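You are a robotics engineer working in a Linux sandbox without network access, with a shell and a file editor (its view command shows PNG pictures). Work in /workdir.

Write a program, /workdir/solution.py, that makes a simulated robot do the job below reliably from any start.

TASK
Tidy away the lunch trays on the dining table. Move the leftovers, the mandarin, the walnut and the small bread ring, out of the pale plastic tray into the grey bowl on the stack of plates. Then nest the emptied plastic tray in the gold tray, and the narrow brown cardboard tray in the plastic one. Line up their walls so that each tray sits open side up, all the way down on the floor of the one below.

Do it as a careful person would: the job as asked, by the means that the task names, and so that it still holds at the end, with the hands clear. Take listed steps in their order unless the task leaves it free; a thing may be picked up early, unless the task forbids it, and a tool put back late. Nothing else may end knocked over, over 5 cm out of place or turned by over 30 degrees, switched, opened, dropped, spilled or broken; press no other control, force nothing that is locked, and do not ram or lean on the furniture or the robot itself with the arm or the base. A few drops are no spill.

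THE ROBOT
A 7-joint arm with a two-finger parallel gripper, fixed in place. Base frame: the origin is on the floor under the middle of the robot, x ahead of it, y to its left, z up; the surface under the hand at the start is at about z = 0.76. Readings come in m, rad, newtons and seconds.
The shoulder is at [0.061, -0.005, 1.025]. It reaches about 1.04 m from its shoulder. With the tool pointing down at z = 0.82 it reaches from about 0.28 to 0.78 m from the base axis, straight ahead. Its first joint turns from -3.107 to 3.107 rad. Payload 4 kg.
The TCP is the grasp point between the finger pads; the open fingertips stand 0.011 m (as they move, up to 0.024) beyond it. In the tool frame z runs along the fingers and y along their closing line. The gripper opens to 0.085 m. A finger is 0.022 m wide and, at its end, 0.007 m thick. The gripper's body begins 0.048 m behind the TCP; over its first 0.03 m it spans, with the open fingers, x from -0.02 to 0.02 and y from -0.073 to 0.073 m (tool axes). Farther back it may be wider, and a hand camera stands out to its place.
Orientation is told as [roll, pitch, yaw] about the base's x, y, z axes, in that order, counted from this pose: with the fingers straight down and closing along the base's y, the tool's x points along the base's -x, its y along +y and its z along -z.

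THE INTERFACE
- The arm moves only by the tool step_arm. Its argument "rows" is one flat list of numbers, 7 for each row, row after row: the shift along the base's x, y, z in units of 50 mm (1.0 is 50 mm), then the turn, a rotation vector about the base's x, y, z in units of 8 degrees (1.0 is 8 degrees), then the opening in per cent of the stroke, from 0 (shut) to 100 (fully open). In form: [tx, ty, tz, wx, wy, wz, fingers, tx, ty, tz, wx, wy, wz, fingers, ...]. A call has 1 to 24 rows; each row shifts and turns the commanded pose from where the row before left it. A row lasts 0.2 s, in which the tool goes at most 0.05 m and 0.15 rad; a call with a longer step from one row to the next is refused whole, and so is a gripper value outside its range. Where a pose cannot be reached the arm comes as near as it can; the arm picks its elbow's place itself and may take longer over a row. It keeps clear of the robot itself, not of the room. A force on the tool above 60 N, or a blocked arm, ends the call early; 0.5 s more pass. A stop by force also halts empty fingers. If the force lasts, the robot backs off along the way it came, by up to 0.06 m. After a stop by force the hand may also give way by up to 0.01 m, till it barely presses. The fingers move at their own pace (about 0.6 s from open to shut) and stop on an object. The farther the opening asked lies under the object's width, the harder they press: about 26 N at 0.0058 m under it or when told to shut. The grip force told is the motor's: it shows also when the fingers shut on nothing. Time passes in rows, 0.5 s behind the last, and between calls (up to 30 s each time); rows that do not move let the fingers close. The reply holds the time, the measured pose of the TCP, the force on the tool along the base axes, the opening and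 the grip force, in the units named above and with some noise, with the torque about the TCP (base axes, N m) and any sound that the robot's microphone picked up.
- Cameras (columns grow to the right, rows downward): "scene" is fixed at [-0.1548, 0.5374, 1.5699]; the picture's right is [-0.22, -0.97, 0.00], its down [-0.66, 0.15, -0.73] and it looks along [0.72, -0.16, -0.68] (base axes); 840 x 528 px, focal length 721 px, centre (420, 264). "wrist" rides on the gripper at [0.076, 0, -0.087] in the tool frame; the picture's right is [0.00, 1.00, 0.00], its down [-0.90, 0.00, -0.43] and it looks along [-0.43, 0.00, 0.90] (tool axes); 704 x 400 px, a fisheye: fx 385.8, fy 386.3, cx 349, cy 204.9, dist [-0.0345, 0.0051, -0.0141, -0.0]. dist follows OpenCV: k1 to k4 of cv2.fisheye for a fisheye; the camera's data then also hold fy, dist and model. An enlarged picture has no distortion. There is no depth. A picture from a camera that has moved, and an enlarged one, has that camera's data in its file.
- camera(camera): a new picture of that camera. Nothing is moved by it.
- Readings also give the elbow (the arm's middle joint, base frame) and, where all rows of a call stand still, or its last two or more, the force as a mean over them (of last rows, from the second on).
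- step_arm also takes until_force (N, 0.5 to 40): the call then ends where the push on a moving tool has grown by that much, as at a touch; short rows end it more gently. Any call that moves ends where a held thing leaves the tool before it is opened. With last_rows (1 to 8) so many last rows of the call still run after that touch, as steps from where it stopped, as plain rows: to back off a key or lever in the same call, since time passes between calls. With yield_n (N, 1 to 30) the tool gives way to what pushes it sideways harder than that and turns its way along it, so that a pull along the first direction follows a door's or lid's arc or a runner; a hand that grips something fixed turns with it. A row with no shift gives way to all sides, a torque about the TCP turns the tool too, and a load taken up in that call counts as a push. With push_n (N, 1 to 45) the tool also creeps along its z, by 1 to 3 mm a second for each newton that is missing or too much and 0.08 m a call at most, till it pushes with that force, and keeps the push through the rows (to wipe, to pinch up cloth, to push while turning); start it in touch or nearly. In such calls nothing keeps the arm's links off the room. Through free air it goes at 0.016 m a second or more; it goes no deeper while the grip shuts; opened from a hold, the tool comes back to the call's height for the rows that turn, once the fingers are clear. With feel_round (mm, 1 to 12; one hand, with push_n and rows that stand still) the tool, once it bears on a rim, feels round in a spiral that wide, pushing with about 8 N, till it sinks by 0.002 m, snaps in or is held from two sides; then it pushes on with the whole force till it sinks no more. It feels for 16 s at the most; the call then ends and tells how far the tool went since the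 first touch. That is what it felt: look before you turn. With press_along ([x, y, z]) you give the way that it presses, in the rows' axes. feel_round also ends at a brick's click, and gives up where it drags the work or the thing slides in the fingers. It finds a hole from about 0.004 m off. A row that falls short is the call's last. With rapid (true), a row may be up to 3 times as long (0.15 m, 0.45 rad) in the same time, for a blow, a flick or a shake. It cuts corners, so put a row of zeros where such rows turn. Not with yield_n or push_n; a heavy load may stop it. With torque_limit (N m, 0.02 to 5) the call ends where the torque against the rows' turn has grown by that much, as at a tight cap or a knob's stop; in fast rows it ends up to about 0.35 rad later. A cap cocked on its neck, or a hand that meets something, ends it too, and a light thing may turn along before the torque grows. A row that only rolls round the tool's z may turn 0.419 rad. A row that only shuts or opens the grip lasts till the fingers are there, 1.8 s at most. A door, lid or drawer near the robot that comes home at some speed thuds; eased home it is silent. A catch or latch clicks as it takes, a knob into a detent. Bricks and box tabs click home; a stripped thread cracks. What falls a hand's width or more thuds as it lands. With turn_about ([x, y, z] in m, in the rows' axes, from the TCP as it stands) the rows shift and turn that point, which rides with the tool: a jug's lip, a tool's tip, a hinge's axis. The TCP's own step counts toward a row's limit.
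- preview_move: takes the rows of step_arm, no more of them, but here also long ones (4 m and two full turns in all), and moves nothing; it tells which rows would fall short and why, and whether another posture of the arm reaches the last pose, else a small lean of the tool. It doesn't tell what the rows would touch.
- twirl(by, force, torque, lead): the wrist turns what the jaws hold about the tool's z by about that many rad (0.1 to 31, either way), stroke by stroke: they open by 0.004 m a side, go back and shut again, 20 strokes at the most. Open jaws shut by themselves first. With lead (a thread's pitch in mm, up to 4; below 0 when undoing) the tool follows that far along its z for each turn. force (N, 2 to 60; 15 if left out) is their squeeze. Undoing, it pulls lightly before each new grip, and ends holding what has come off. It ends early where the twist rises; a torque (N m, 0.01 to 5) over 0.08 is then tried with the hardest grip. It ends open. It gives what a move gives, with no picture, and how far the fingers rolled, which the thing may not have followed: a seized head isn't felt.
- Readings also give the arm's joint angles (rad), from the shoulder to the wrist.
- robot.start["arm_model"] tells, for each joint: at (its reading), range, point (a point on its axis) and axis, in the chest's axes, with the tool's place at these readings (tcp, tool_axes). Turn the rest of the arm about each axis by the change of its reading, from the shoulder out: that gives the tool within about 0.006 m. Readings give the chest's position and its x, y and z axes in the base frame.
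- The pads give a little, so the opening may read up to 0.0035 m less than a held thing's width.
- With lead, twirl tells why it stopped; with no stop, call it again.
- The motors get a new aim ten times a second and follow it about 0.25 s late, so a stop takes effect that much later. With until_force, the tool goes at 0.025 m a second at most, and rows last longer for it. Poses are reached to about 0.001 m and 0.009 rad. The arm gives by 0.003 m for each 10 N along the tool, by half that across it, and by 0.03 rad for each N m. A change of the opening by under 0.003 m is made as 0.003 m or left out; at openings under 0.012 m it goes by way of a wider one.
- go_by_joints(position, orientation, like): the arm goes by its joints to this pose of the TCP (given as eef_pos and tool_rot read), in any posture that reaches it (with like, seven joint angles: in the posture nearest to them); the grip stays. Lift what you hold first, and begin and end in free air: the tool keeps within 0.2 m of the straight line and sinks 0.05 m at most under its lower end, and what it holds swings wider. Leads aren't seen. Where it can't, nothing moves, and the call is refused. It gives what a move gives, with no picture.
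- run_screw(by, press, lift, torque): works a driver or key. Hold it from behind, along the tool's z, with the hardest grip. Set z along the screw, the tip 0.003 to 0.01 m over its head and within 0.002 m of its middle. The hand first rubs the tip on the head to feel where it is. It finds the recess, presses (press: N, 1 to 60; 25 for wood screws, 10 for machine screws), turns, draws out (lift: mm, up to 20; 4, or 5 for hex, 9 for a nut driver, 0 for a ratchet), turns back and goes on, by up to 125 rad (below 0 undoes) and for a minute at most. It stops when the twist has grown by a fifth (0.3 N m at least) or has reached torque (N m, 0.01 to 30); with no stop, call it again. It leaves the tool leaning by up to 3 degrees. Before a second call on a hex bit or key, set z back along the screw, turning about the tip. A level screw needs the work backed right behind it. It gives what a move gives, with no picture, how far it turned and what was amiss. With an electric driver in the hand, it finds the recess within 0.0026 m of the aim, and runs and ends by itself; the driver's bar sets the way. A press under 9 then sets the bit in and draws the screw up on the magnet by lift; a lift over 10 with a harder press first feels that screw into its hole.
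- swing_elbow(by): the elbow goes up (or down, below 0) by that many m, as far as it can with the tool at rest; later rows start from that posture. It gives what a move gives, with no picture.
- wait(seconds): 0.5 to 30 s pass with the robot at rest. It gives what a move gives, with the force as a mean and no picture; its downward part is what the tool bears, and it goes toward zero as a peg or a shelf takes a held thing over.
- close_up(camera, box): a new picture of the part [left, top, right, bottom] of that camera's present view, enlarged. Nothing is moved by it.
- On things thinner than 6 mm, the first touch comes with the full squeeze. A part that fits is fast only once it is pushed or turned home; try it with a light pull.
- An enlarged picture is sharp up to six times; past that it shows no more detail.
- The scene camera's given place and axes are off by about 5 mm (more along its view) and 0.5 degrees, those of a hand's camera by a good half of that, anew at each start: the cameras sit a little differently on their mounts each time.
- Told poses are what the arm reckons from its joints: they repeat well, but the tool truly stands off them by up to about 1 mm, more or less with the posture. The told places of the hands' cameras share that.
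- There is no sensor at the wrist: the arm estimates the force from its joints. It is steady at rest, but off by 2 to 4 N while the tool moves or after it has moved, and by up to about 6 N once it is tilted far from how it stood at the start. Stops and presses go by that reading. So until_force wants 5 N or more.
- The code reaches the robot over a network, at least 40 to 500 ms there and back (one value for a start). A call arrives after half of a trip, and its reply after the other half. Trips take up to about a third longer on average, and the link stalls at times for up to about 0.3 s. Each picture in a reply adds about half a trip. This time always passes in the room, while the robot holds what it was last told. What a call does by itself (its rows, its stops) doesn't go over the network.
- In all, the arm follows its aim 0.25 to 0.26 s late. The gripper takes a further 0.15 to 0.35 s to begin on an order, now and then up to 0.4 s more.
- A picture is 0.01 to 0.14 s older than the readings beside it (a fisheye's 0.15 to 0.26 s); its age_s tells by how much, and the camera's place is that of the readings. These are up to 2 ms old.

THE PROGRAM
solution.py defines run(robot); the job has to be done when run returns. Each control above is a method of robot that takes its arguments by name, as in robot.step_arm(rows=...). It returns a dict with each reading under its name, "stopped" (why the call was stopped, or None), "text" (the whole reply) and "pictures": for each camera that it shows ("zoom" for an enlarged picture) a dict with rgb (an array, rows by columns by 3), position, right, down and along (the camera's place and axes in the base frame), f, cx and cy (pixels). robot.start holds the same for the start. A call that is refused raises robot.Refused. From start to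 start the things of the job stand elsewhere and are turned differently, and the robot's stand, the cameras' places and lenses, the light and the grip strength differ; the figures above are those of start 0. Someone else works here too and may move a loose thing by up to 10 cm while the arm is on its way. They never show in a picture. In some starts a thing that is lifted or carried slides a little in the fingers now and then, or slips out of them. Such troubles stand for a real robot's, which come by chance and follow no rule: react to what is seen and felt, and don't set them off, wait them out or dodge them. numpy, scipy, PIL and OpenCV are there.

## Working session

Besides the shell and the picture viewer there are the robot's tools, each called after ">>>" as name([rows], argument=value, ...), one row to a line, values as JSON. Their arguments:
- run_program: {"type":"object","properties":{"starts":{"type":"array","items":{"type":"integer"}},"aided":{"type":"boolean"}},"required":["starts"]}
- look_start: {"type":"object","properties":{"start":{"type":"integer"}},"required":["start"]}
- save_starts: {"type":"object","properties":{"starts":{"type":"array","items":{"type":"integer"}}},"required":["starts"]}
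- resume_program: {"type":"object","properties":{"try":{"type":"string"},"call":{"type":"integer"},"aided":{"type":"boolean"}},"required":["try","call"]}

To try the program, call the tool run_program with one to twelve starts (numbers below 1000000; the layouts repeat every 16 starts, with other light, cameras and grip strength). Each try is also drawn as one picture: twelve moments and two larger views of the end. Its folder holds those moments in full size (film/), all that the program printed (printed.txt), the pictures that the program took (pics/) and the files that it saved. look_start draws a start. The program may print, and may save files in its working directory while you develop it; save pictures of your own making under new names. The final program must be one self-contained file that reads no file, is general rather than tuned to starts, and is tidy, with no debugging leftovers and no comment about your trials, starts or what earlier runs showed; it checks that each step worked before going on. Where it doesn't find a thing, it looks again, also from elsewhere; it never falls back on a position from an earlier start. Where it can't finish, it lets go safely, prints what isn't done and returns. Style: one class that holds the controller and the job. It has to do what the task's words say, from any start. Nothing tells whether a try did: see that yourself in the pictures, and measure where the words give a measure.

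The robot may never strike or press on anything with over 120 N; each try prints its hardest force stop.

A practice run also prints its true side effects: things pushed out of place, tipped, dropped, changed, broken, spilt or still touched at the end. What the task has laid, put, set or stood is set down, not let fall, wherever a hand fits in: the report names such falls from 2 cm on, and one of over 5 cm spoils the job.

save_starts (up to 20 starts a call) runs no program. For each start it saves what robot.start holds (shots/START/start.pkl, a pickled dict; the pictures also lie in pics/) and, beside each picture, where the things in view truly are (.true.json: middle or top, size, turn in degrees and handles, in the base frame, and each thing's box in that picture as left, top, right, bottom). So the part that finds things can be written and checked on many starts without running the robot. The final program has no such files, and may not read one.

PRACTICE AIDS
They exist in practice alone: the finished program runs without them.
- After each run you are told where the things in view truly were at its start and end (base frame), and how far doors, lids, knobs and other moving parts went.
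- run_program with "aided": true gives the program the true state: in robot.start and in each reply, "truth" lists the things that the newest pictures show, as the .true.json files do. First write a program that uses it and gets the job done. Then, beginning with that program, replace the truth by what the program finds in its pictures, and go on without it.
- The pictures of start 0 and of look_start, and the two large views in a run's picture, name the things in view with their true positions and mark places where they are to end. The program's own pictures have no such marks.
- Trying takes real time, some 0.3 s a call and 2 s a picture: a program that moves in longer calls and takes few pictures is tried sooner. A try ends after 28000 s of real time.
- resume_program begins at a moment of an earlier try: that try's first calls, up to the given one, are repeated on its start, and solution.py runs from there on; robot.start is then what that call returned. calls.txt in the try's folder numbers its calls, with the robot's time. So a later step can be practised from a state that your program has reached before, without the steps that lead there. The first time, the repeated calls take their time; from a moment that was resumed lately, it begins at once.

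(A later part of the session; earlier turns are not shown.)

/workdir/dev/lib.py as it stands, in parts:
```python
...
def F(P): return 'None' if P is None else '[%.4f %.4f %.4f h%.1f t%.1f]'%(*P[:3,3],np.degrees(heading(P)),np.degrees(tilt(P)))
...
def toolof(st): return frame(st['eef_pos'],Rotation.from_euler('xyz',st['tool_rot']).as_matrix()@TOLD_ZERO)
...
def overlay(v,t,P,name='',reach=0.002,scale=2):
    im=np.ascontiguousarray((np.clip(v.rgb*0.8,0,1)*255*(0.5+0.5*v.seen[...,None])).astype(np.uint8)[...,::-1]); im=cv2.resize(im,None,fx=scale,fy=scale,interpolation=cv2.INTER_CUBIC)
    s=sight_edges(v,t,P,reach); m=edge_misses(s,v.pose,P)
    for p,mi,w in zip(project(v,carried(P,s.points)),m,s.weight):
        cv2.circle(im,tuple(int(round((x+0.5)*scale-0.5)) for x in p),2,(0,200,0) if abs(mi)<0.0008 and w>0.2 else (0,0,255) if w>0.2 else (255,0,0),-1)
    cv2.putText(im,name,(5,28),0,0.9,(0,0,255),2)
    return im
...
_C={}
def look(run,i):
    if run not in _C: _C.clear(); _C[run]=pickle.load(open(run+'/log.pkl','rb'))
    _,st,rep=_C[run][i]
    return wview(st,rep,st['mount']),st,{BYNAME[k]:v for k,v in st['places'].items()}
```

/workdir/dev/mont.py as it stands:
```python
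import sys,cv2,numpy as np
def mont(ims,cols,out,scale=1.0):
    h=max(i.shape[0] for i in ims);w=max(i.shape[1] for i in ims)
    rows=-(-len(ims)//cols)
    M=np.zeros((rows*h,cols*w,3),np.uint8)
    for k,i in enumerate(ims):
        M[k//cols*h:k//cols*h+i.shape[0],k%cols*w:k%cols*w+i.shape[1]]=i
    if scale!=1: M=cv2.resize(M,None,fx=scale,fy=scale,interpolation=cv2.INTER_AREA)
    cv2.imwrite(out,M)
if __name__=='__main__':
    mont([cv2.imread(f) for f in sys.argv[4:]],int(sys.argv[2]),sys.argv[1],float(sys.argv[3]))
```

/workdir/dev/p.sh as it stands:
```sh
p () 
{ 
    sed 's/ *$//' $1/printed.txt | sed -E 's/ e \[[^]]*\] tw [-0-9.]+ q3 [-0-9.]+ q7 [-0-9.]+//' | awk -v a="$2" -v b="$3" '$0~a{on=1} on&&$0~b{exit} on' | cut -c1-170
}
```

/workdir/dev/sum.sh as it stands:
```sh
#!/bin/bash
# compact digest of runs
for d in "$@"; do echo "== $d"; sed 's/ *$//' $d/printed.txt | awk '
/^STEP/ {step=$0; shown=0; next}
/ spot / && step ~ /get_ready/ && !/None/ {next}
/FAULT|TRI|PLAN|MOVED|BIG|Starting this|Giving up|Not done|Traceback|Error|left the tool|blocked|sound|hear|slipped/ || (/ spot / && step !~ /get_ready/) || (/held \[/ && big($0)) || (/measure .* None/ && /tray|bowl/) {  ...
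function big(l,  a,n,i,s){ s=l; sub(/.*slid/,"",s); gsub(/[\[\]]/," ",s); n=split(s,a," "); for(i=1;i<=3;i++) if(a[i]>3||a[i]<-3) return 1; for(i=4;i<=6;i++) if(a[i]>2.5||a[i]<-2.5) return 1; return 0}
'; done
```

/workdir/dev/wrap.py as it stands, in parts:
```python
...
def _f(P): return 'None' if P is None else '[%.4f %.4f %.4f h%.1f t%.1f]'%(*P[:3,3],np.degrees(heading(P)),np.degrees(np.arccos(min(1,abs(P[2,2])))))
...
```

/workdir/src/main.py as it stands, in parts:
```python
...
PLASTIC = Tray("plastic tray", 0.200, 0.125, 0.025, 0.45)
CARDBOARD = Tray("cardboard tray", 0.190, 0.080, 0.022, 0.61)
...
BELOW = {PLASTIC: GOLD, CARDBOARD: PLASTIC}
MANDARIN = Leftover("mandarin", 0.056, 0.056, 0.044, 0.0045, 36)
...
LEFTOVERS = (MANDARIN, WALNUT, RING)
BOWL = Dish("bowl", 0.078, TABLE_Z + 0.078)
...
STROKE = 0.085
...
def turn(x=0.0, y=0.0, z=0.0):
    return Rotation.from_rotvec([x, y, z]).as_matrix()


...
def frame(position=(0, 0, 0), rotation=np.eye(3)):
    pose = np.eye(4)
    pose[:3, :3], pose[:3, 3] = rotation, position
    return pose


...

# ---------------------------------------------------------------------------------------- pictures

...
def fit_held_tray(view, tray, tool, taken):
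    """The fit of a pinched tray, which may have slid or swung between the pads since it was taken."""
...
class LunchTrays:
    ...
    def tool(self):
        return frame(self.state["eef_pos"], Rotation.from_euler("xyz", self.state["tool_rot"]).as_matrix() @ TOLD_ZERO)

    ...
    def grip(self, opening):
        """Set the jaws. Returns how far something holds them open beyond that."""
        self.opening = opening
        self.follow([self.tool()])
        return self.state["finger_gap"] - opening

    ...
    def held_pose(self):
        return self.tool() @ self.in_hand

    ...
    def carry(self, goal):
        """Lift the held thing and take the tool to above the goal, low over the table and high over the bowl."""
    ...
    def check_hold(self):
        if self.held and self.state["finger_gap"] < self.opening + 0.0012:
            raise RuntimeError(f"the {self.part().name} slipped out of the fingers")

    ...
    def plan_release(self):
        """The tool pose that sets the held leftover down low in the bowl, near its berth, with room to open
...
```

```bash
cd /workdir && dev/sum.sh runs/023_* | cut -c1-170
```

```text
== runs/023_start12
STEP nest plastic tray t=140.1
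   PLAN plastic tray [0.5370 0.4528 0.7856 h-45.1 t0.0] err(0.0 -0.2 0.6 |-0.1) pinch [-28. -60.  10.] open 0.026 1
   FAULT drop plastic tray dist 0.107 [0.4915 0.2539 0.8296 h-112.4 t0.1]
Starting this step again: the plastic tray slipped out of the fingers.
   PLAN plastic tray [0.4877 0.2586 0.8041 h-112.2 t9.9] err(-3.3 3.6 0.1 |-0.2) pinch [-28. -60.  10.] open 0.026 1
   held [0.4867 0.2591 0.8512 h-112.6 t11.8] err(-3.3 3.1 2.2 |-0.6) slid [ 0.2 -0.5  2. ] [ 0.2 -2.7 -0.3]
   FAULT drop plastic tray dist 0.005 [0.4690 0.1457 0.8298 h-152.0 t0.1]
Starting this step again: the plastic tray slipped out of the fingers.
STEP nest cardboard tray t=194.9
   PLAN cardboard tray [0.3164 0.3521 0.7818 h-43.6 t0.0] err(-1.6 0.1 -0.2 |-0.6) pinch [-23. -38.  10.] open 0.026 0
   FAULT drop cardboard tray dist 0.032 [0.4475 0.1717 0.8304 h-138.5 t0.3]
Starting this step again: the cardboard tray slipped out of the fingers.
   PLAN cardboard tray [0.4467 0.1725 0.8118 h-138.7 t0.6] err(-1.3 0.5 0.8 |-0.7) pinch [-23. -38.  10.] open 0.026 0
== runs/023_start38
STEP nest plastic tray t=135.4
   PLAN plastic tray [0.6006 -0.1599 0.7848 h-90.1 t0.0] err(0.6 0.1 -0.2 |-0.1) pinch [ 28. -60.  10.] open 0.026 1
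   FAULT drop plastic tray dist 0.066 [0.4717 -0.3583 0.8301 h-108.8 t0.2]
Starting this step again: the plastic tray slipped out of the fingers.
   PLAN plastic tray [0.4706 -0.3583 0.8054 h71.0 t0.4] err(-0.4 -0.3 0.4 |0.0) pinch [-28.  60.  10.] open 0.026 0
STEP nest cardboard tray t=195.7
   PLAN cardboard tray [0.3076 -0.0846 0.7821 h74.1 t0.0] err(0.6 -0.6 0.1 |0.1) pinch [-23. -38.  10.] open 0.026 0
   FAULT drop cardboard tray dist 0.004 [0.4362 -0.4088 0.8309 h65.9 t0.3]
Starting this step again: the cardboard tray slipped out of the fingers.
   PLAN cardboard tray [0.4364 -0.4118 0.8022 h65.7 t5.4] err(0.4 -1.8 1.2 |-0.3) pinch [-23.  38.  10.] open 0.026 0
== runs/023_start41
STEP nest plastic tray t=136.7
   PLAN plastic tray [0.5359 0.3820 0.7848 h-45.0 t0.0] err(-1.1 0.0 -0.2 |-0.0) pinch [ 28. -60.  10.] open 0.026 0
   FAULT drop plastic tray dist 0.104 [0.6283 0.2656 0.8293 h-42.3 t0.3]
Starting this step again: the plastic tray slipped out of the fingers.
   PLAN plastic tray [0.6285 0.2624 0.8052 h-42.2 t0.5] err(-1.5 -0.6 0.2 |-0.2) pinch [ 28. -60.  10.] open 0.026 0
Starting this step again: row 1 steps farther than a row can; nothing moved.
   PLAN plastic tray [0.6269 0.2634 0.8048 h-42.1 t0.6] err(-1.1 -0.6 -0.2 |-0.1) pinch [ 28. -60.  10.] open 0.026 0
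   FAULT drop plastic tray dist 0.094 [0.6340 0.2562 0.8291 h-42.0 t0.6]
Starting this step again: the plastic tray slipped out of the fingers.
   PLAN plastic tray [0.6333 0.2538 0.8043 h-41.8 t0.5] err(-0.7 -1.2 -0.7 |0.2) pinch [ 28. -60.  10.] open 0.026 0
   mv t=222.2 n4 [0.6148 0.1914 0.8405 h-42.0 t0.4] e [0.2 0.4 0.5] tw -1.07 q3 -0.12 q7 -1.12 F [-0.2, -0.9, 0.9] ask 0.0 gap 0.0/32.8 stopped in row 4: the held thing l
Starting this step again: the plastic tray slipped out of the fingers.
   PLAN plastic tray [0.6334 0.2497 0.8053 h-41.2 t0.5] err(-0.6 -1.3 0.3 |-0.2) pinch [ 28. -60.  10.] open 0.026 0
STEP nest cardboard tray t=254.6
   PLAN cardboard tray [0.3899 0.2242 0.7819 h56.7 t0.0] err(-0.1 -0.8 -0.1 |-0.3) pinch [ 23. -38.  10.] open 0.026 0
   FAULT drop cardboard tray dist 0.005 [0.6860 0.1838 0.8305 h-39.2 t0.0]
Starting this step again: the cardboard tray slipped out of the fingers.
   PLAN cardboard tray [0.6875 0.1803 0.8028 h-39.1 t5.7] err(0.5 -1.7 1.8 |-0.1) pinch [-23. -38.  10.] open 0.026 0
   held [0.6815 0.1828 0.8371 h-39.0 t6.2] err(-5.5 1.8 2.1 |-0.0) slid [-6.3 -0.9 -0.8] [-0.1  0.5 -0. ]
   held [0.6982 0.1749 0.8308 h-39.1 t0.2] err(-0.8 -2.1 0.8 |-0.1) slid [ 6.2 -0.   0.1] [ 0.  -0.1  0. ]
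== runs/023_start5
STEP nest plastic tray t=138.9
   PLAN plastic tray [0.5364 0.3817 0.7842 h-45.0 t0.0] err(-0.6 -0.3 -0.8 |-0.0) pinch [ 28. -60.  10.] open 0.026 0
   FAULT drop plastic tray dist 0.004 [0.7234 0.2208 0.8286 h-51.4 t0.2]
Starting this step again: the plastic tray slipped out of the fingers.
STEP nest cardboard tray t=169.0
   PLAN cardboard tray [0.3029 0.2569 0.7821 h-64.2 t0.0] err(-0.1 -0.1 0.1 |-0.2) pinch [ 23. -38.  10.] open 0.026 0
   FAULT drop cardboard tray dist 0.051 [0.6707 0.2251 0.8295 h-54.8 t0.4]
Starting this step again: the cardboard tray slipped out of the fingers.
   PLAN cardboard tray [0.6695 0.2250 0.8112 h-54.9 t0.5] err(-0.5 -0.0 0.2 |0.1) pinch [ 23. -38.  10.] open 0.026 0
```

```bash
cd /workdir && tail -2 runs/019_start41/calls.txt | cut -c1-200; grep -n " 37[5-9]\.\| 38[0-2]\." runs/019_start41/calls.txt | cut -c1-120 | head; echo 'def run(robot):
    robot.wait(seconds=1)' > solution.py
```

```text
428 723.2 s step_arm
429 724.6 s step_arm
211:211 375.5 s step_arm
212:212 377.5 s step_arm
213:213 378.9 s step_arm
214:214 381.5 s step_arm
215:215 381.6 s camera
```

>>> resume_program(try="019_start41", call=215)

```text
start 41: the program ran to its end; ended at 383 s after 1 calls; force stops 0; side effects: none; picture: runs/024_start41/film.png
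truly, at the start (base frame, m): mandarin middle [0.509, 0.44, 0.785], turned -135.0 degrees; laid bowl top [0.302, 0.643, 0.778], turned -135.0 degrees; walnut middle [0.562, 0.323, 0.777], turned -135.0 degrees; hard bread ring middle [0.537, 0.382, 0.769], turned -135.0 degrees; fridge egg tray middle [0.537, 0.382, 0.772], turned -135.0 degrees; key tray top [0.689, 0.182, 0.764], turned -39.0 degrees; egg tray middle [0.39, 0.225, 0.771], turned -123.0 degrees; fridge egg tray top [0.537, 0.382, 0.764], turned -135.0 degrees
truly, at the end (base frame, m): mandarin middle [0.304, 0.684, 0.799], turned 46.0 degrees; laid bowl top [0.303, 0.673, 0.778], turned -156.0 degrees; walnut middle [0.341, 0.572, 0.781], turned 175.0 degrees; hard bread ring middle [0.501, 0.427, 0.77], turned -141.0 degrees; fridge egg tray middle [0.537, 0.382, 0.773], turned -135.0 degrees; egg tray middle [0.39, 0.225, 0.771], turned -123.0 degrees; fridge egg tray top [0.537, 0.382, 0.764], turned -135.0 degrees; soup bowl middle [0.303, 0.673, 0.805], turned -156.0 degrees; side plate middle [0.311, 0.639, 0.778], turned -135.0 degrees; dinner plate middle [0.314, 0.639, 0.775], turned -135.0 degrees; round place mat middle [0.31, 0.64, 0.762], turned -135.0 degrees; pleated napkin middle [0.647, 0.566, 0.829], turned -172.0 degrees; pleated napkin middle [0.671, 0.524, 0.829], turned -127.0 degrees; pleated napkin middle [0.7, 0.635, 0.829], turned 98.0 degrees
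```

```bash
cd /workdir && cat > dev/fault4.py <<'E'

# ======== targets that are not where they are believed (dev only)
class Dev(Dev):
    def __init__(s,robot):
        super().__init__(robot); s.rng=np.random.default_rng(int(robot.start['pictures']['scene']['rgb'].sum())%100000); s.todo={t:1 for t in (*LEFTOVERS,PLASTIC,CARDBOARD)}
    def shift(s,t,lo,hi):
        d=turn(z=s.rng.uniform(0,6.3))@(s.rng.uniform(lo,hi),0,0); print('   FAULT belief',t.name,d); s.places[t]=frame(d)@s.places[t]
    def put_in_bowl(s):
        if s.todo[s.held]:
            s.todo[s.held]=0
            if s.held is MANDARIN:
                s.carry(s.plan_release()); print('   FAULT drop',_f(s.held_pose()))
                g=100*s.opening/STROKE; wide=min(100,100*(s.state['finger_gap']+0.014)/STROKE)
                s.robot.step_arm(rows=[0,0,0,0,0,0,wide]); s.state=s.robot.step_arm(rows=[0,0,0,0,0,0,g]); s.check_hold()
            s.shift(BOWL,0.012,0.06)
        return super().put_in_bowl()
    def put_in_tray(s,h):
        if s.todo[s.held]: s.todo[s.held]=0; s.shift(BELOW[s.held],0.01,0.07)
        return super().put_in_tray(h)
E
cat src/main.py dev/wrap.py dev/fault4.py > solution.py; python3 -c "compile(open('solution.py').read(),'s','exec')"
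```

```text
(no output)
```

>>> run_program(starts=[1,6,8,14], aided=true)

```text
start 1: the program ran to its end; ended at 379 s after 220 calls; force stops 0; side effects: none; picture: runs/025_start1/film.png
truly, at the start (base frame, m): mandarin middle [0.545, 0.405, 0.785], turned -135.0 degrees; laid bowl top [0.337, 0.607, 0.778], turned -135.0 degrees; walnut middle [0.597, 0.288, 0.777], turned -135.0 degrees; hard bread ring middle [0.573, 0.347, 0.769], turned -135.0 degrees; fridge egg tray middle [0.573, 0.347, 0.772], turned -135.0 degrees; key tray top [0.566, 0.023, 0.764], turned -117.0 degrees; egg tray middle [0.423, 0.164, 0.771], turned 30.0 degrees; fridge egg tray top [0.573, 0.347, 0.764], turned -135.0 degrees; key tray middle [0.566, 0.023, 0.77], turned -117.0 degrees
truly, at the end (base frame, m): mandarin middle [0.346, 0.633, 0.799], turned 12.0 degrees; laid bowl top [0.337, 0.608, 0.778], turned -135.0 degrees; walnut middle [0.308, 0.595, 0.791], turned -129.0 degrees; hard bread ring middle [0.35, 0.578, 0.787], turned -99.0 degrees; fridge egg tray middle [0.567, 0.026, 0.776], turned 154.0 degrees; key tray top [0.562, 0.024, 0.764], turned -117.0 degrees; egg tray middle [0.566, 0.025, 0.779], turned 64.0 degrees; fridge egg tray top [0.567, 0.026, 0.768], turned 154.0 degrees; key tray middle [0.562, 0.024, 0.77], turned -117.0 degrees

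start 6: the program ran to its end; ended at 461 s after 226 calls; force stops 0; side effects: none; picture: runs/025_start6/film.png
truly, at the start (base frame, m): mandarin middle [0.621, -0.099, 0.785], turned 180.0 degrees; laid bowl top [0.618, 0.191, 0.778], turned 180.0 degrees; walnut middle [0.576, -0.219, 0.777], turned 180.0 degrees; hard bread ring middle [0.6, -0.16, 0.769], turned 180.0 degrees; fridge egg tray middle [0.6, -0.16, 0.772], turned 180.0 degrees; key tray top [0.432, -0.41, 0.764], turned -114.0 degrees; egg tray middle [0.307, -0.084, 0.771], turned 74.0 degrees; fridge egg tray top [0.6, -0.16, 0.764], turned 180.0 degrees; soup bowl middle [0.618, 0.191, 0.805], turned 180.0 degrees; side plate middle [0.622, 0.181, 0.779], turned 180.0 degrees; dinner plate middle [0.624, 0.179, 0.775], turned 180.0 degrees; round place mat middle [0.622, 0.183, 0.762], turned 180.0 degrees; pleated napkin middle [0.808, -0.108, 0.829], turned 143.0 degrees
truly, at the end (base frame, m): mandarin middle [0.639, 0.199, 0.799], turned -38.0 degrees; walnut middle [0.59, 0.198, 0.792], turned -159.0 degrees; fridge egg tray middle [0.435, -0.414, 0.777], turned 156.0 degrees; key tray top [0.432, -0.41, 0.764], turned -114.0 degrees; egg tray middle [0.434, -0.414, 0.779], turned 66.0 degrees; fridge egg tray top [0.435, -0.414, 0.768], turned 156.0 degrees; key tray middle [0.432, -0.41, 0.77], turned -114.0 degrees

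start 8: the program ran to its end; ended at 386 s after 220 calls; force stops 0; side effects: none; picture: runs/025_start8/film.png
truly, at the start (base frame, m): mandarin middle [0.545, 0.476, 0.785], turned -135.0 degrees; laid bowl top [0.337, 0.678, 0.778], turned -135.0 degrees; walnut middle [0.597, 0.358, 0.777], turned -135.0 degrees; hard bread ring middle [0.573, 0.417, 0.769], turned -135.0 degrees; fridge egg tray middle [0.573, 0.417, 0.772], turned -135.0 degrees; key tray top [0.78, 0.268, 0.764], turned 72.0 degrees; egg tray middle [0.411, 0.209, 0.771], turned -29.0 degrees; fridge egg tray top [0.573, 0.417, 0.764], turned -135.0 degrees
truly, at the end (base frame, m): mandarin middle [0.353, 0.707, 0.802], turned 12.0 degrees; laid bowl top [0.337, 0.678, 0.778], turned -135.0 degrees; walnut middle [0.31, 0.664, 0.791], turned -125.0 degrees; hard bread ring middle [0.349, 0.649, 0.787], turned -98.0 degrees; fridge egg tray middle [0.785, 0.266, 0.777], turned 163.0 degrees; key tray top [0.78, 0.268, 0.764], turned 72.0 degrees; egg tray middle [0.785, 0.267, 0.779], turned -108.0 degrees; fridge egg tray top [0.785, 0.266, 0.768], turned 163.0 degrees; key tray middle [0.78, 0.268, 0.77], turned 72.0 degrees; pleated napkin middle [0.752, 0.548, 0.829], turned -82.0 degrees; pleated napkin middle [0.706, 0.56, 0.829], turned -127.0 degrees; reed diffuser middle [0.877, 0.537, 0.885], turned -135.0 degrees; pleated napkin middle [0.794, 0.572, 0.829], turned -37.0 degrees; pleated napkin middle [0.683, 0.601, 0.829], turned -172.0 degrees; napkin stand middle [0.744, 0.61, 0.857], turned -127.0 degrees; pleated napkin middle [0.805, 0.618, 0.829], turned 8.0 degrees

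start 14: the program ran to its end; ended at 405 s after 214 calls; force stops 0; side effects: none; picture: runs/025_start14/film.png
truly, at the start (base frame, m): mandarin middle [0.621, -0.049, 0.785], turned 180.0 degrees; laid bowl top [0.618, 0.241, 0.778], turned -180.0 degrees; walnut middle [0.576, -0.169, 0.777], turned 180.0 degrees; hard bread ring middle [0.6, -0.11, 0.769], turned -180.0 degrees; fridge egg tray middle [0.6, -0.11, 0.772], turned -180.0 degrees; key tray top [0.44, -0.36, 0.764], turned 156.0 degrees; egg tray middle [0.392, -0.136, 0.771], turned -27.0 degrees; fridge egg tray top [0.6, -0.11, 0.764], turned -180.0 degrees; key tray middle [0.44, -0.36, 0.77], turned 156.0 degrees
truly, at the end (base frame, m): mandarin middle [0.635, 0.249, 0.799], turned 167.0 degrees; laid bowl top [0.618, 0.241, 0.778], turned -180.0 degrees; walnut middle [0.589, 0.258, 0.793], turned -179.0 degrees; hard bread ring middle [0.598, 0.215, 0.788], turned -146.0 degrees; fridge egg tray middle [0.443, -0.358, 0.776], turned 66.0 degrees; key tray top [0.44, -0.36, 0.764], turned 156.0 degrees; egg tray middle [0.443, -0.357, 0.779], turned -24.0 degrees; fridge egg tray top [0.443, -0.358, 0.768], turned 66.0 degrees; key tray middle [0.44, -0.36, 0.77], turned 156.0 degrees; pleated napkin middle [0.82, -0.144, 0.829], turned -127.0 degrees; pleated napkin middle [0.795, -0.104, 0.829], turned -172.0 degrees
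```

```bash
cd /workdir && dev/sum.sh runs/025_* | cut -c1-150; for d in runs/025_*; do grep -A9 "TRUE END" $d/printed.txt | grep "bread\|walnut" | tr '\n' ' '; grep -h "leftovers are\|Not done" $d/printed.txt; done
```

```text
== runs/025_start1
STEP clear_leftover mandarin t=22.3
   FAULT drop [0.3467 0.6268 0.8757 h95.6 t0.2]
Starting this step again: the mandarin slipped out of the fingers.
STEP clear_leftover walnut t=57.6
   FAULT belief bowl [-0.0431 -0.0382  0.    ]
Starting this step again: the bowl is not where it was.
STEP clear_leftover bread ring t=139.0
   FAULT belief bowl [ 0.0027 -0.0548  0.    ]
Starting this step again: the bowl is not where it was.
STEP nest plastic tray t=215.8
   FAULT belief gold tray [-0.0216 -0.0149  0.    ]
Starting this step again: the gold tray is not where it was.
STEP nest cardboard tray t=288.6
   FAULT belief plastic tray [ 0.0537 -0.0025  0.    ]
Starting this step again: the plastic tray is not where it was.
== runs/025_start14
STEP clear_leftover mandarin t=19.6
   FAULT drop [0.6407 0.2527 0.8760 h8.8 t0.4]
Starting this step again: the mandarin slipped out of the fingers.
STEP clear_leftover walnut t=56.5
   FAULT belief bowl [-0.0039  0.0143  0.    ]
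Starting this step again: the bowl is not where it was.
STEP clear_leftover bread ring t=144.4
   FAULT belief bowl [-0.0007  0.0131  0.    ]
Starting this step again: the bowl is not where it was.
STEP nest plastic tray t=229.2
   FAULT belief gold tray [0.0539 0.0107 0.    ]
   held [0.4922 -0.3446 0.8266 h155.9 t3.0] err(1.2 -0.6 1.6 |-0.1) slid [ 1.9  0.6 -1.8] [ 0.1 -3.  -0.2]
Starting this step again: the gold tray is not where it was.
STEP nest cardboard tray t=318.0
   FAULT belief plastic tray [-0.01    0.0358  0.    ]
   mv t=337.9 n7 [0.4292 -0.1127 0.8372 h-27.4 t0.3] e [-0.2  0.4 -0.4] tw -0.20 q3 -0.53 q7 -0.60 F [0.4, 0.1, -3.1] ask 0.0 gap 0.0/16.3 stopped in 
Starting this step again: the cardboard tray slipped out of the fingers.
== runs/025_start6
STEP clear_leftover mandarin t=24.0
   FAULT drop [0.6373 0.1991 0.8756 h-130.8 t0.4]
Starting this step again: the mandarin slipped out of the fingers.
STEP clear_leftover walnut t=62.2
   FAULT belief bowl [-0.0129  0.0062  0.    ]
Starting this step again: the bowl is not where it was.
STEP clear_leftover bread ring t=153.7
   FAULT belief bowl [-0.0094 -0.0131  0.    ]
Starting this step again: the bowl is not where it was.
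STEP nest plastic tray t=241.8
   FAULT belief gold tray [-0.009   0.0135  0.    ]
Starting this step again: the gold tray is not where it was.
Starting this step again: the fingers missed the wall of the plastic tray.
   MOVED plastic tray [0.6000 -0.1600 0.7850 h-90.0 t0.0] -> [0.6650 -0.1570 0.7855 h-90.0 t0.0]
STEP nest cardboard tray t=350.5
   FAULT belief plastic tray [-0.0074 -0.0372  0.    ]
   held [0.4298 -0.4459 0.8325 h66.0 t1.2] err(-0.2 -0.9 6.5 |-0.0) slid [-0.2  0.7  5.5] [1.2 0.6 0.2]
Starting this step again: the plastic tray is not where it was.
   held [0.4316 -0.4262 0.7923 h65.8 t1.4] err(-3.4 -12.2 1.3 |-0.2) BIG slid [-11.1  -0.3  -5. ] [ 0.1 -1.6 -0.1]
== runs/025_start8
STEP clear_leftover mandarin t=19.1
   FAULT drop [0.3478 0.7035 0.8763 h-97.0 t11.4]
Starting this step again: the mandarin slipped out of the fingers.
STEP clear_leftover walnut t=54.3
   FAULT belief bowl [ 0.0336 -0.0054  0.    ]
Starting this step again: the bowl is not where it was.
STEP clear_leftover bread ring t=133.8
   FAULT belief bowl [-0.0465 -0.0292  0.    ]
Starting this step again: the bowl is not where it was.
STEP nest plastic tray t=214.3
   FAULT belief gold tray [ 0.0069 -0.0331  0.    ]
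Starting this step again: the gold tray is not where it was.
STEP nest cardboard tray t=284.7
   FAULT belief plastic tray [-0.0207 -0.0263  0.    ]
Starting this step again: the plastic tray is not where it was.
   walnut [0.3080 0.5950 0.7910 h-129.0 t0.0]     bread ring [0.3500 0.5780 0.7870 h-99.0 t0.0]  The leftovers are in the bowl and the trays are nested.
   walnut [0.5890 0.2580 0.7930 h-179.0 t0.0]     bread ring [0.5980 0.2150 0.7880 h-146.0 t0.0]  The leftovers are in the bowl and the trays are nested.
   walnut [0.5900 0.1980 0.7920 h-159.0 t0.0]     bread ring [0.6030 0.1590 0.7880 h-153.0 t0.0]  The leftovers are in the bowl and the trays are nested.
   walnut [0.3100 0.6640 0.7910 h-125.0 t0.0]     bread ring [0.3490 0.6490 0.7870 h-98.0 t0.0]  The leftovers are in the bowl and the trays are nested.
```

```bash
cd /workdir && . dev/p.sh; p runs/025_start6 'gold tray is not where' 'FAULT belief plastic' | sed -n 14,40p | cut -c1-140; echo ...; p runs/025_start6 'plastic tray is not where' 'STEP clear' | tail -32 | cut -c1-150
```

```text
     fit plastic tray [0.6005 -0.1587 0.7852 h-90.1 t0.0] 0.74 198
   measure plastic tray [0.6005 -0.1587 0.7852 h-90.1 t0.0] err(0.5 1.3 0.2 |-0.1)
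   mv t=295.1 n5 [0.5400 -0.1866 0.8498 h-90.1 t0.0] F [2.2, -1.1, 1.2] ask 26.0 gap 26.0/0.0
   look 33
   confirm plastic tray [0.6008 -0.1606 0.7847 h-90.2 t0.0] err(0.8 -0.6 -0.3 |-0.2)
   mv t=297.0 n3 [0.5402 -0.1884 0.8194 h-90.2 t0.0] F [1.7, -0.8, 0.7] ask 26.0 gap 26.0/0.1
   mv t=299.8 n10 [0.5402 -0.1884 0.7944 h-90.2 t0.0] F [2.9, -0.3, 1.7] ask 26.0 gap 26.0/0.0
   mv t=301.4 n1 [0.5404 -0.1885 0.7942 h-90.2 t0.3] F [2.8, -0.2, 1.9] ask 0.0 gap 0.0/15.8
   mv t=302.9 n1 [0.5404 -0.1885 0.7944 h-90.2 t0.3] F [2.9, -0.3, 1.9] ask 26.0 gap 26.0/0.0
Starting this step again: the fingers missed the wall of the plastic tray.
   mv t=304.7 n5 [0.5404 -0.1885 0.9200 h-90.2 t0.3] F [0.7, -1.4, -1.3] ask 26.0 gap 26.0/0.1
   mv t=307.8 n11 [0.4213 -0.4329 0.9500 h-116.7 t0.0] F [3.2, 0.4, 0.4] ask 85.0 gap 85.2/0.1
   look 34
   MOVED plastic tray [0.6000 -0.1600 0.7850 h-90.0 t0.0] -> [0.6650 -0.1570 0.7855 h-90.0 t0.0]
     fit gold tray [0.4325 -0.4108 0.7800 h65.9 t0.0] 1.00 128
   measure gold tray [0.4325 -0.4108 0.7800 h65.9 t0.0] err(0.5 -0.8 0.0 |-0.1)
   mv t=311.9 n12 [0.6040 -0.1854 0.9550 h-82.7 t0.0] F [0.9, -0.3, 0.0] ask 85.0 gap 85.2/0.1
   look 35
     fit plastic tray [0.6657 -0.1568 0.7852 h-90.3 t0.0] 0.84 189
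   measure plastic tray [0.6657 -0.1568 0.7852 h-90.3 t0.0] err(0.7 0.2 0.2 |-0.3)
   mv t=315.2 n2 [0.6697 -0.1814 0.9550 h-80.7 t0.0] F [-0.4, -1.1, 1.1] ask 85.0 gap 85.2/0.1
   look 36
     fit plastic tray [0.6655 -0.1563 0.7854 h-90.2 t0.0] 0.81 205
   measure plastic tray [0.6655 -0.1563 0.7854 h-90.2 t0.0] err(0.5 0.7 0.4 |-0.2)
   mv t=318.6 n5 [0.6049 -0.1841 0.8501 h-90.2 t0.0] F [1.6, 0.6, 2.8] ask 26.0 gap 26.4/0.0
   look 37
   confirm plastic tray [0.6660 -0.1578 0.7853 h-90.3 t0.0] err(1.0 -0.8 0.3 |-0.3)
...
   measure cardboard tray [0.3087 -0.0833 0.7822 h74.1 t0.0] err(0.7 -0.3 0.2 |0.1)
   mv t=401.5 n4 [0.3390 -0.1158 0.8469 h-105.9 t0.0] F [0.8, 0.7, 1.0] ask 26.0 gap 26.4/0.0
   look 50
   confirm cardboard tray [0.3086 -0.0837 0.7827 h74.3 t0.0] err(0.6 -0.7 0.7 |0.3)
   mv t=403.2 n2 [0.3390 -0.1161 0.8173 h-105.7 t0.0] F [1.1, -0.3, 1.6] ask 26.0 gap 26.4/0.0
   mv t=406.0 n10 [0.3390 -0.1161 0.7923 h-105.7 t0.0] F [1.3, 0.7, 2.6] ask 26.0 gap 26.4/0.0
   mv t=407.7 n1 [0.3391 -0.1168 0.7916 h-105.5 t0.3] F [1.3, 0.5, 2.5] ask 0.0 gap 4.0/17.6
   mv t=409.9 n7 [0.3389 -0.1167 0.8359 h-105.5 t0.3] F [0.8, -1.4, -1.5] ask 0.0 gap 4.0/17.4
   look 51
   held [0.3093 -0.0848 0.8272 h74.3 t0.1] err(1.3 -0.8 0.2 |-0.7) slid [-0.7 -0.6  0.2] [ 0.  -0.1  0.1]
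   mv t=415.4 n21 [0.4632 -0.4441 0.8398 h-113.9 t0.3] F [1.5, 0.9, 2.0] ask 0.0 gap 4.0/17.5
   look 52
   held [0.4377 -0.4080 0.8290 h65.7 t0.3] err(0.7 -1.0 9.0 |-0.3) slid [ 0.3  0.2 -2.2] [-0.5  0.1 -0.1]
   confirm plastic tray [0.4362 -0.4126 0.7897 h65.8 t0.0] err(0.2 -0.6 0.7 |-0.2)
   mv t=417.2 n2 [0.4620 -0.4475 0.8319 h-113.9 t3.3] F [1.1, 0.5, 2.7] ask 0.0 gap 4.0/17.8
   mv t=419.4 n7 [0.4620 -0.4475 0.8189 h-113.9 t3.3] F [1.1, 1.2, 3.8] ask 0.0 gap 4.0/17.5
   mv t=421.0 n4 [0.4591 -0.4538 0.8189 h-113.9 t3.3] F [1.4, -0.1, 0.9] ask 0.0 gap 4.0/17.5
   mv t=423.1 n6 [0.4598 -0.4524 0.8127 h-113.9 t0.6] F [1.6, -2.1, 0.7] ask 0.0 gap 4.0/17.7
   mv t=425.3 n9 [0.4604 -0.4510 0.7987 h-113.9 t0.6] F [0.6, -1.4, 1.4] ask 0.0 gap 4.0/17.7 stopped in row 7: the force on the tool changed by as mu
   look 53
   held [0.4316 -0.4262 0.7923 h65.8 t1.4] err(-3.4 -12.2 1.3 |-0.2) BIG slid [-11.1  -0.3  -5. ] [ 0.1 -1.6 -0.1]
   mv t=427.8 n1 [0.4609 -0.4524 0.8080 h-113.8 t0.7] F [1.1, -2.1, 0.2] ask 12.0 gap 12.0/0.1
   mv t=429.6 n5 [0.4599 -0.4523 0.8480 h-113.8 t0.7] F [1.5, -0.3, -1.3] ask 12.0 gap 12.0/0.0
   mv t=431.0 n2 [0.4603 -0.4519 0.9200 h-113.8 t0.7] F [0.4, -0.4, -0.8] ask 12.0 gap 12.0/0.0
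   mv t=432.3 n2 [0.4264 -0.4356 0.9590 h-113.3 t0.0] F [1.9, -0.1, 0.7] ask 85.0 gap 85.2/0.0
   look 54
     fit plastic tray [0.4352 -0.4135 0.7896 h66.2 t0.0] 0.95 213
   measure plastic tray [0.4352 -0.4135 0.7896 h66.2 t0.0] err(0.2 0.5 0.6 |0.2)
   mv t=434.5 n1 [0.4222 -0.4493 0.9600 h-112.2 t0.0] F [0.3, 2.0, -0.3] ask 85.0 gap 85.2/0.1
   look 55
     fit cardboard tray [0.4351 -0.4135 0.7904 h66.2 t0.0] 1.00 88
   measure cardboard tray [0.4351 -0.4135 0.7904 h66.2 t0.0] err(1.1 0.5 0.4 |0.2)
```

```bash
cd /workdir && python3 - <<'E'
exec(open('dev/lib.py').read())
run='runs/025_start6'; ims=[]
taken=look(run,51)[1]['in_hand']
for i in (51,52,53):
    v,st,pl=look(run,i); tool=toolof(st)
    print(i,[{k:o[k] for k in o if k in('centre','tilt','yaw','top','foot_top_z')} for o in _C[run][i][2]['truth'] if o['name']=='egg tray'])
    f=fit_held_tray(v,CARDBOARD,tool,taken); print(F(f.pose),f.count,f.support,'taken',F(tool@taken))
    ims.append(overlay(v,CARDBOARD,f.pose,str(i),0.002,1))
mont(ims,2,'dev/m.png',1.0)
E
```

```text
51 [{'centre': [0.308, -0.084, 0.816], 'yaw': 75.0, 'tilt': 0, 'foot_top_z': [0.805, 0.827]}]
[0.3093 -0.0848 0.8272 h74.3 t0.1] 35 1.0 taken [0.3090 -0.0840 0.8270 h74.3 t0.1]
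52 [{'centre': [0.437, -0.407, 0.809], 'yaw': 66.0, 'tilt': 5, 'foot_top_z': [0.789, 0.828]}]
[0.4377 -0.4080 0.8290 h65.7 t0.3] 35 1.0 taken [0.4375 -0.4075 0.8310 h65.8 t0.2]
53 [{'centre': [0.435, -0.414, 0.78], 'yaw': 66.0, 'tilt': 0, 'foot_top_z': [0.768, 0.791]}]
[0.4316 -0.4262 0.7923 h65.8 t1.4] 39 0.9333333333333333 taken [0.4357 -0.4154 0.7993 h65.9 t0.5]
```

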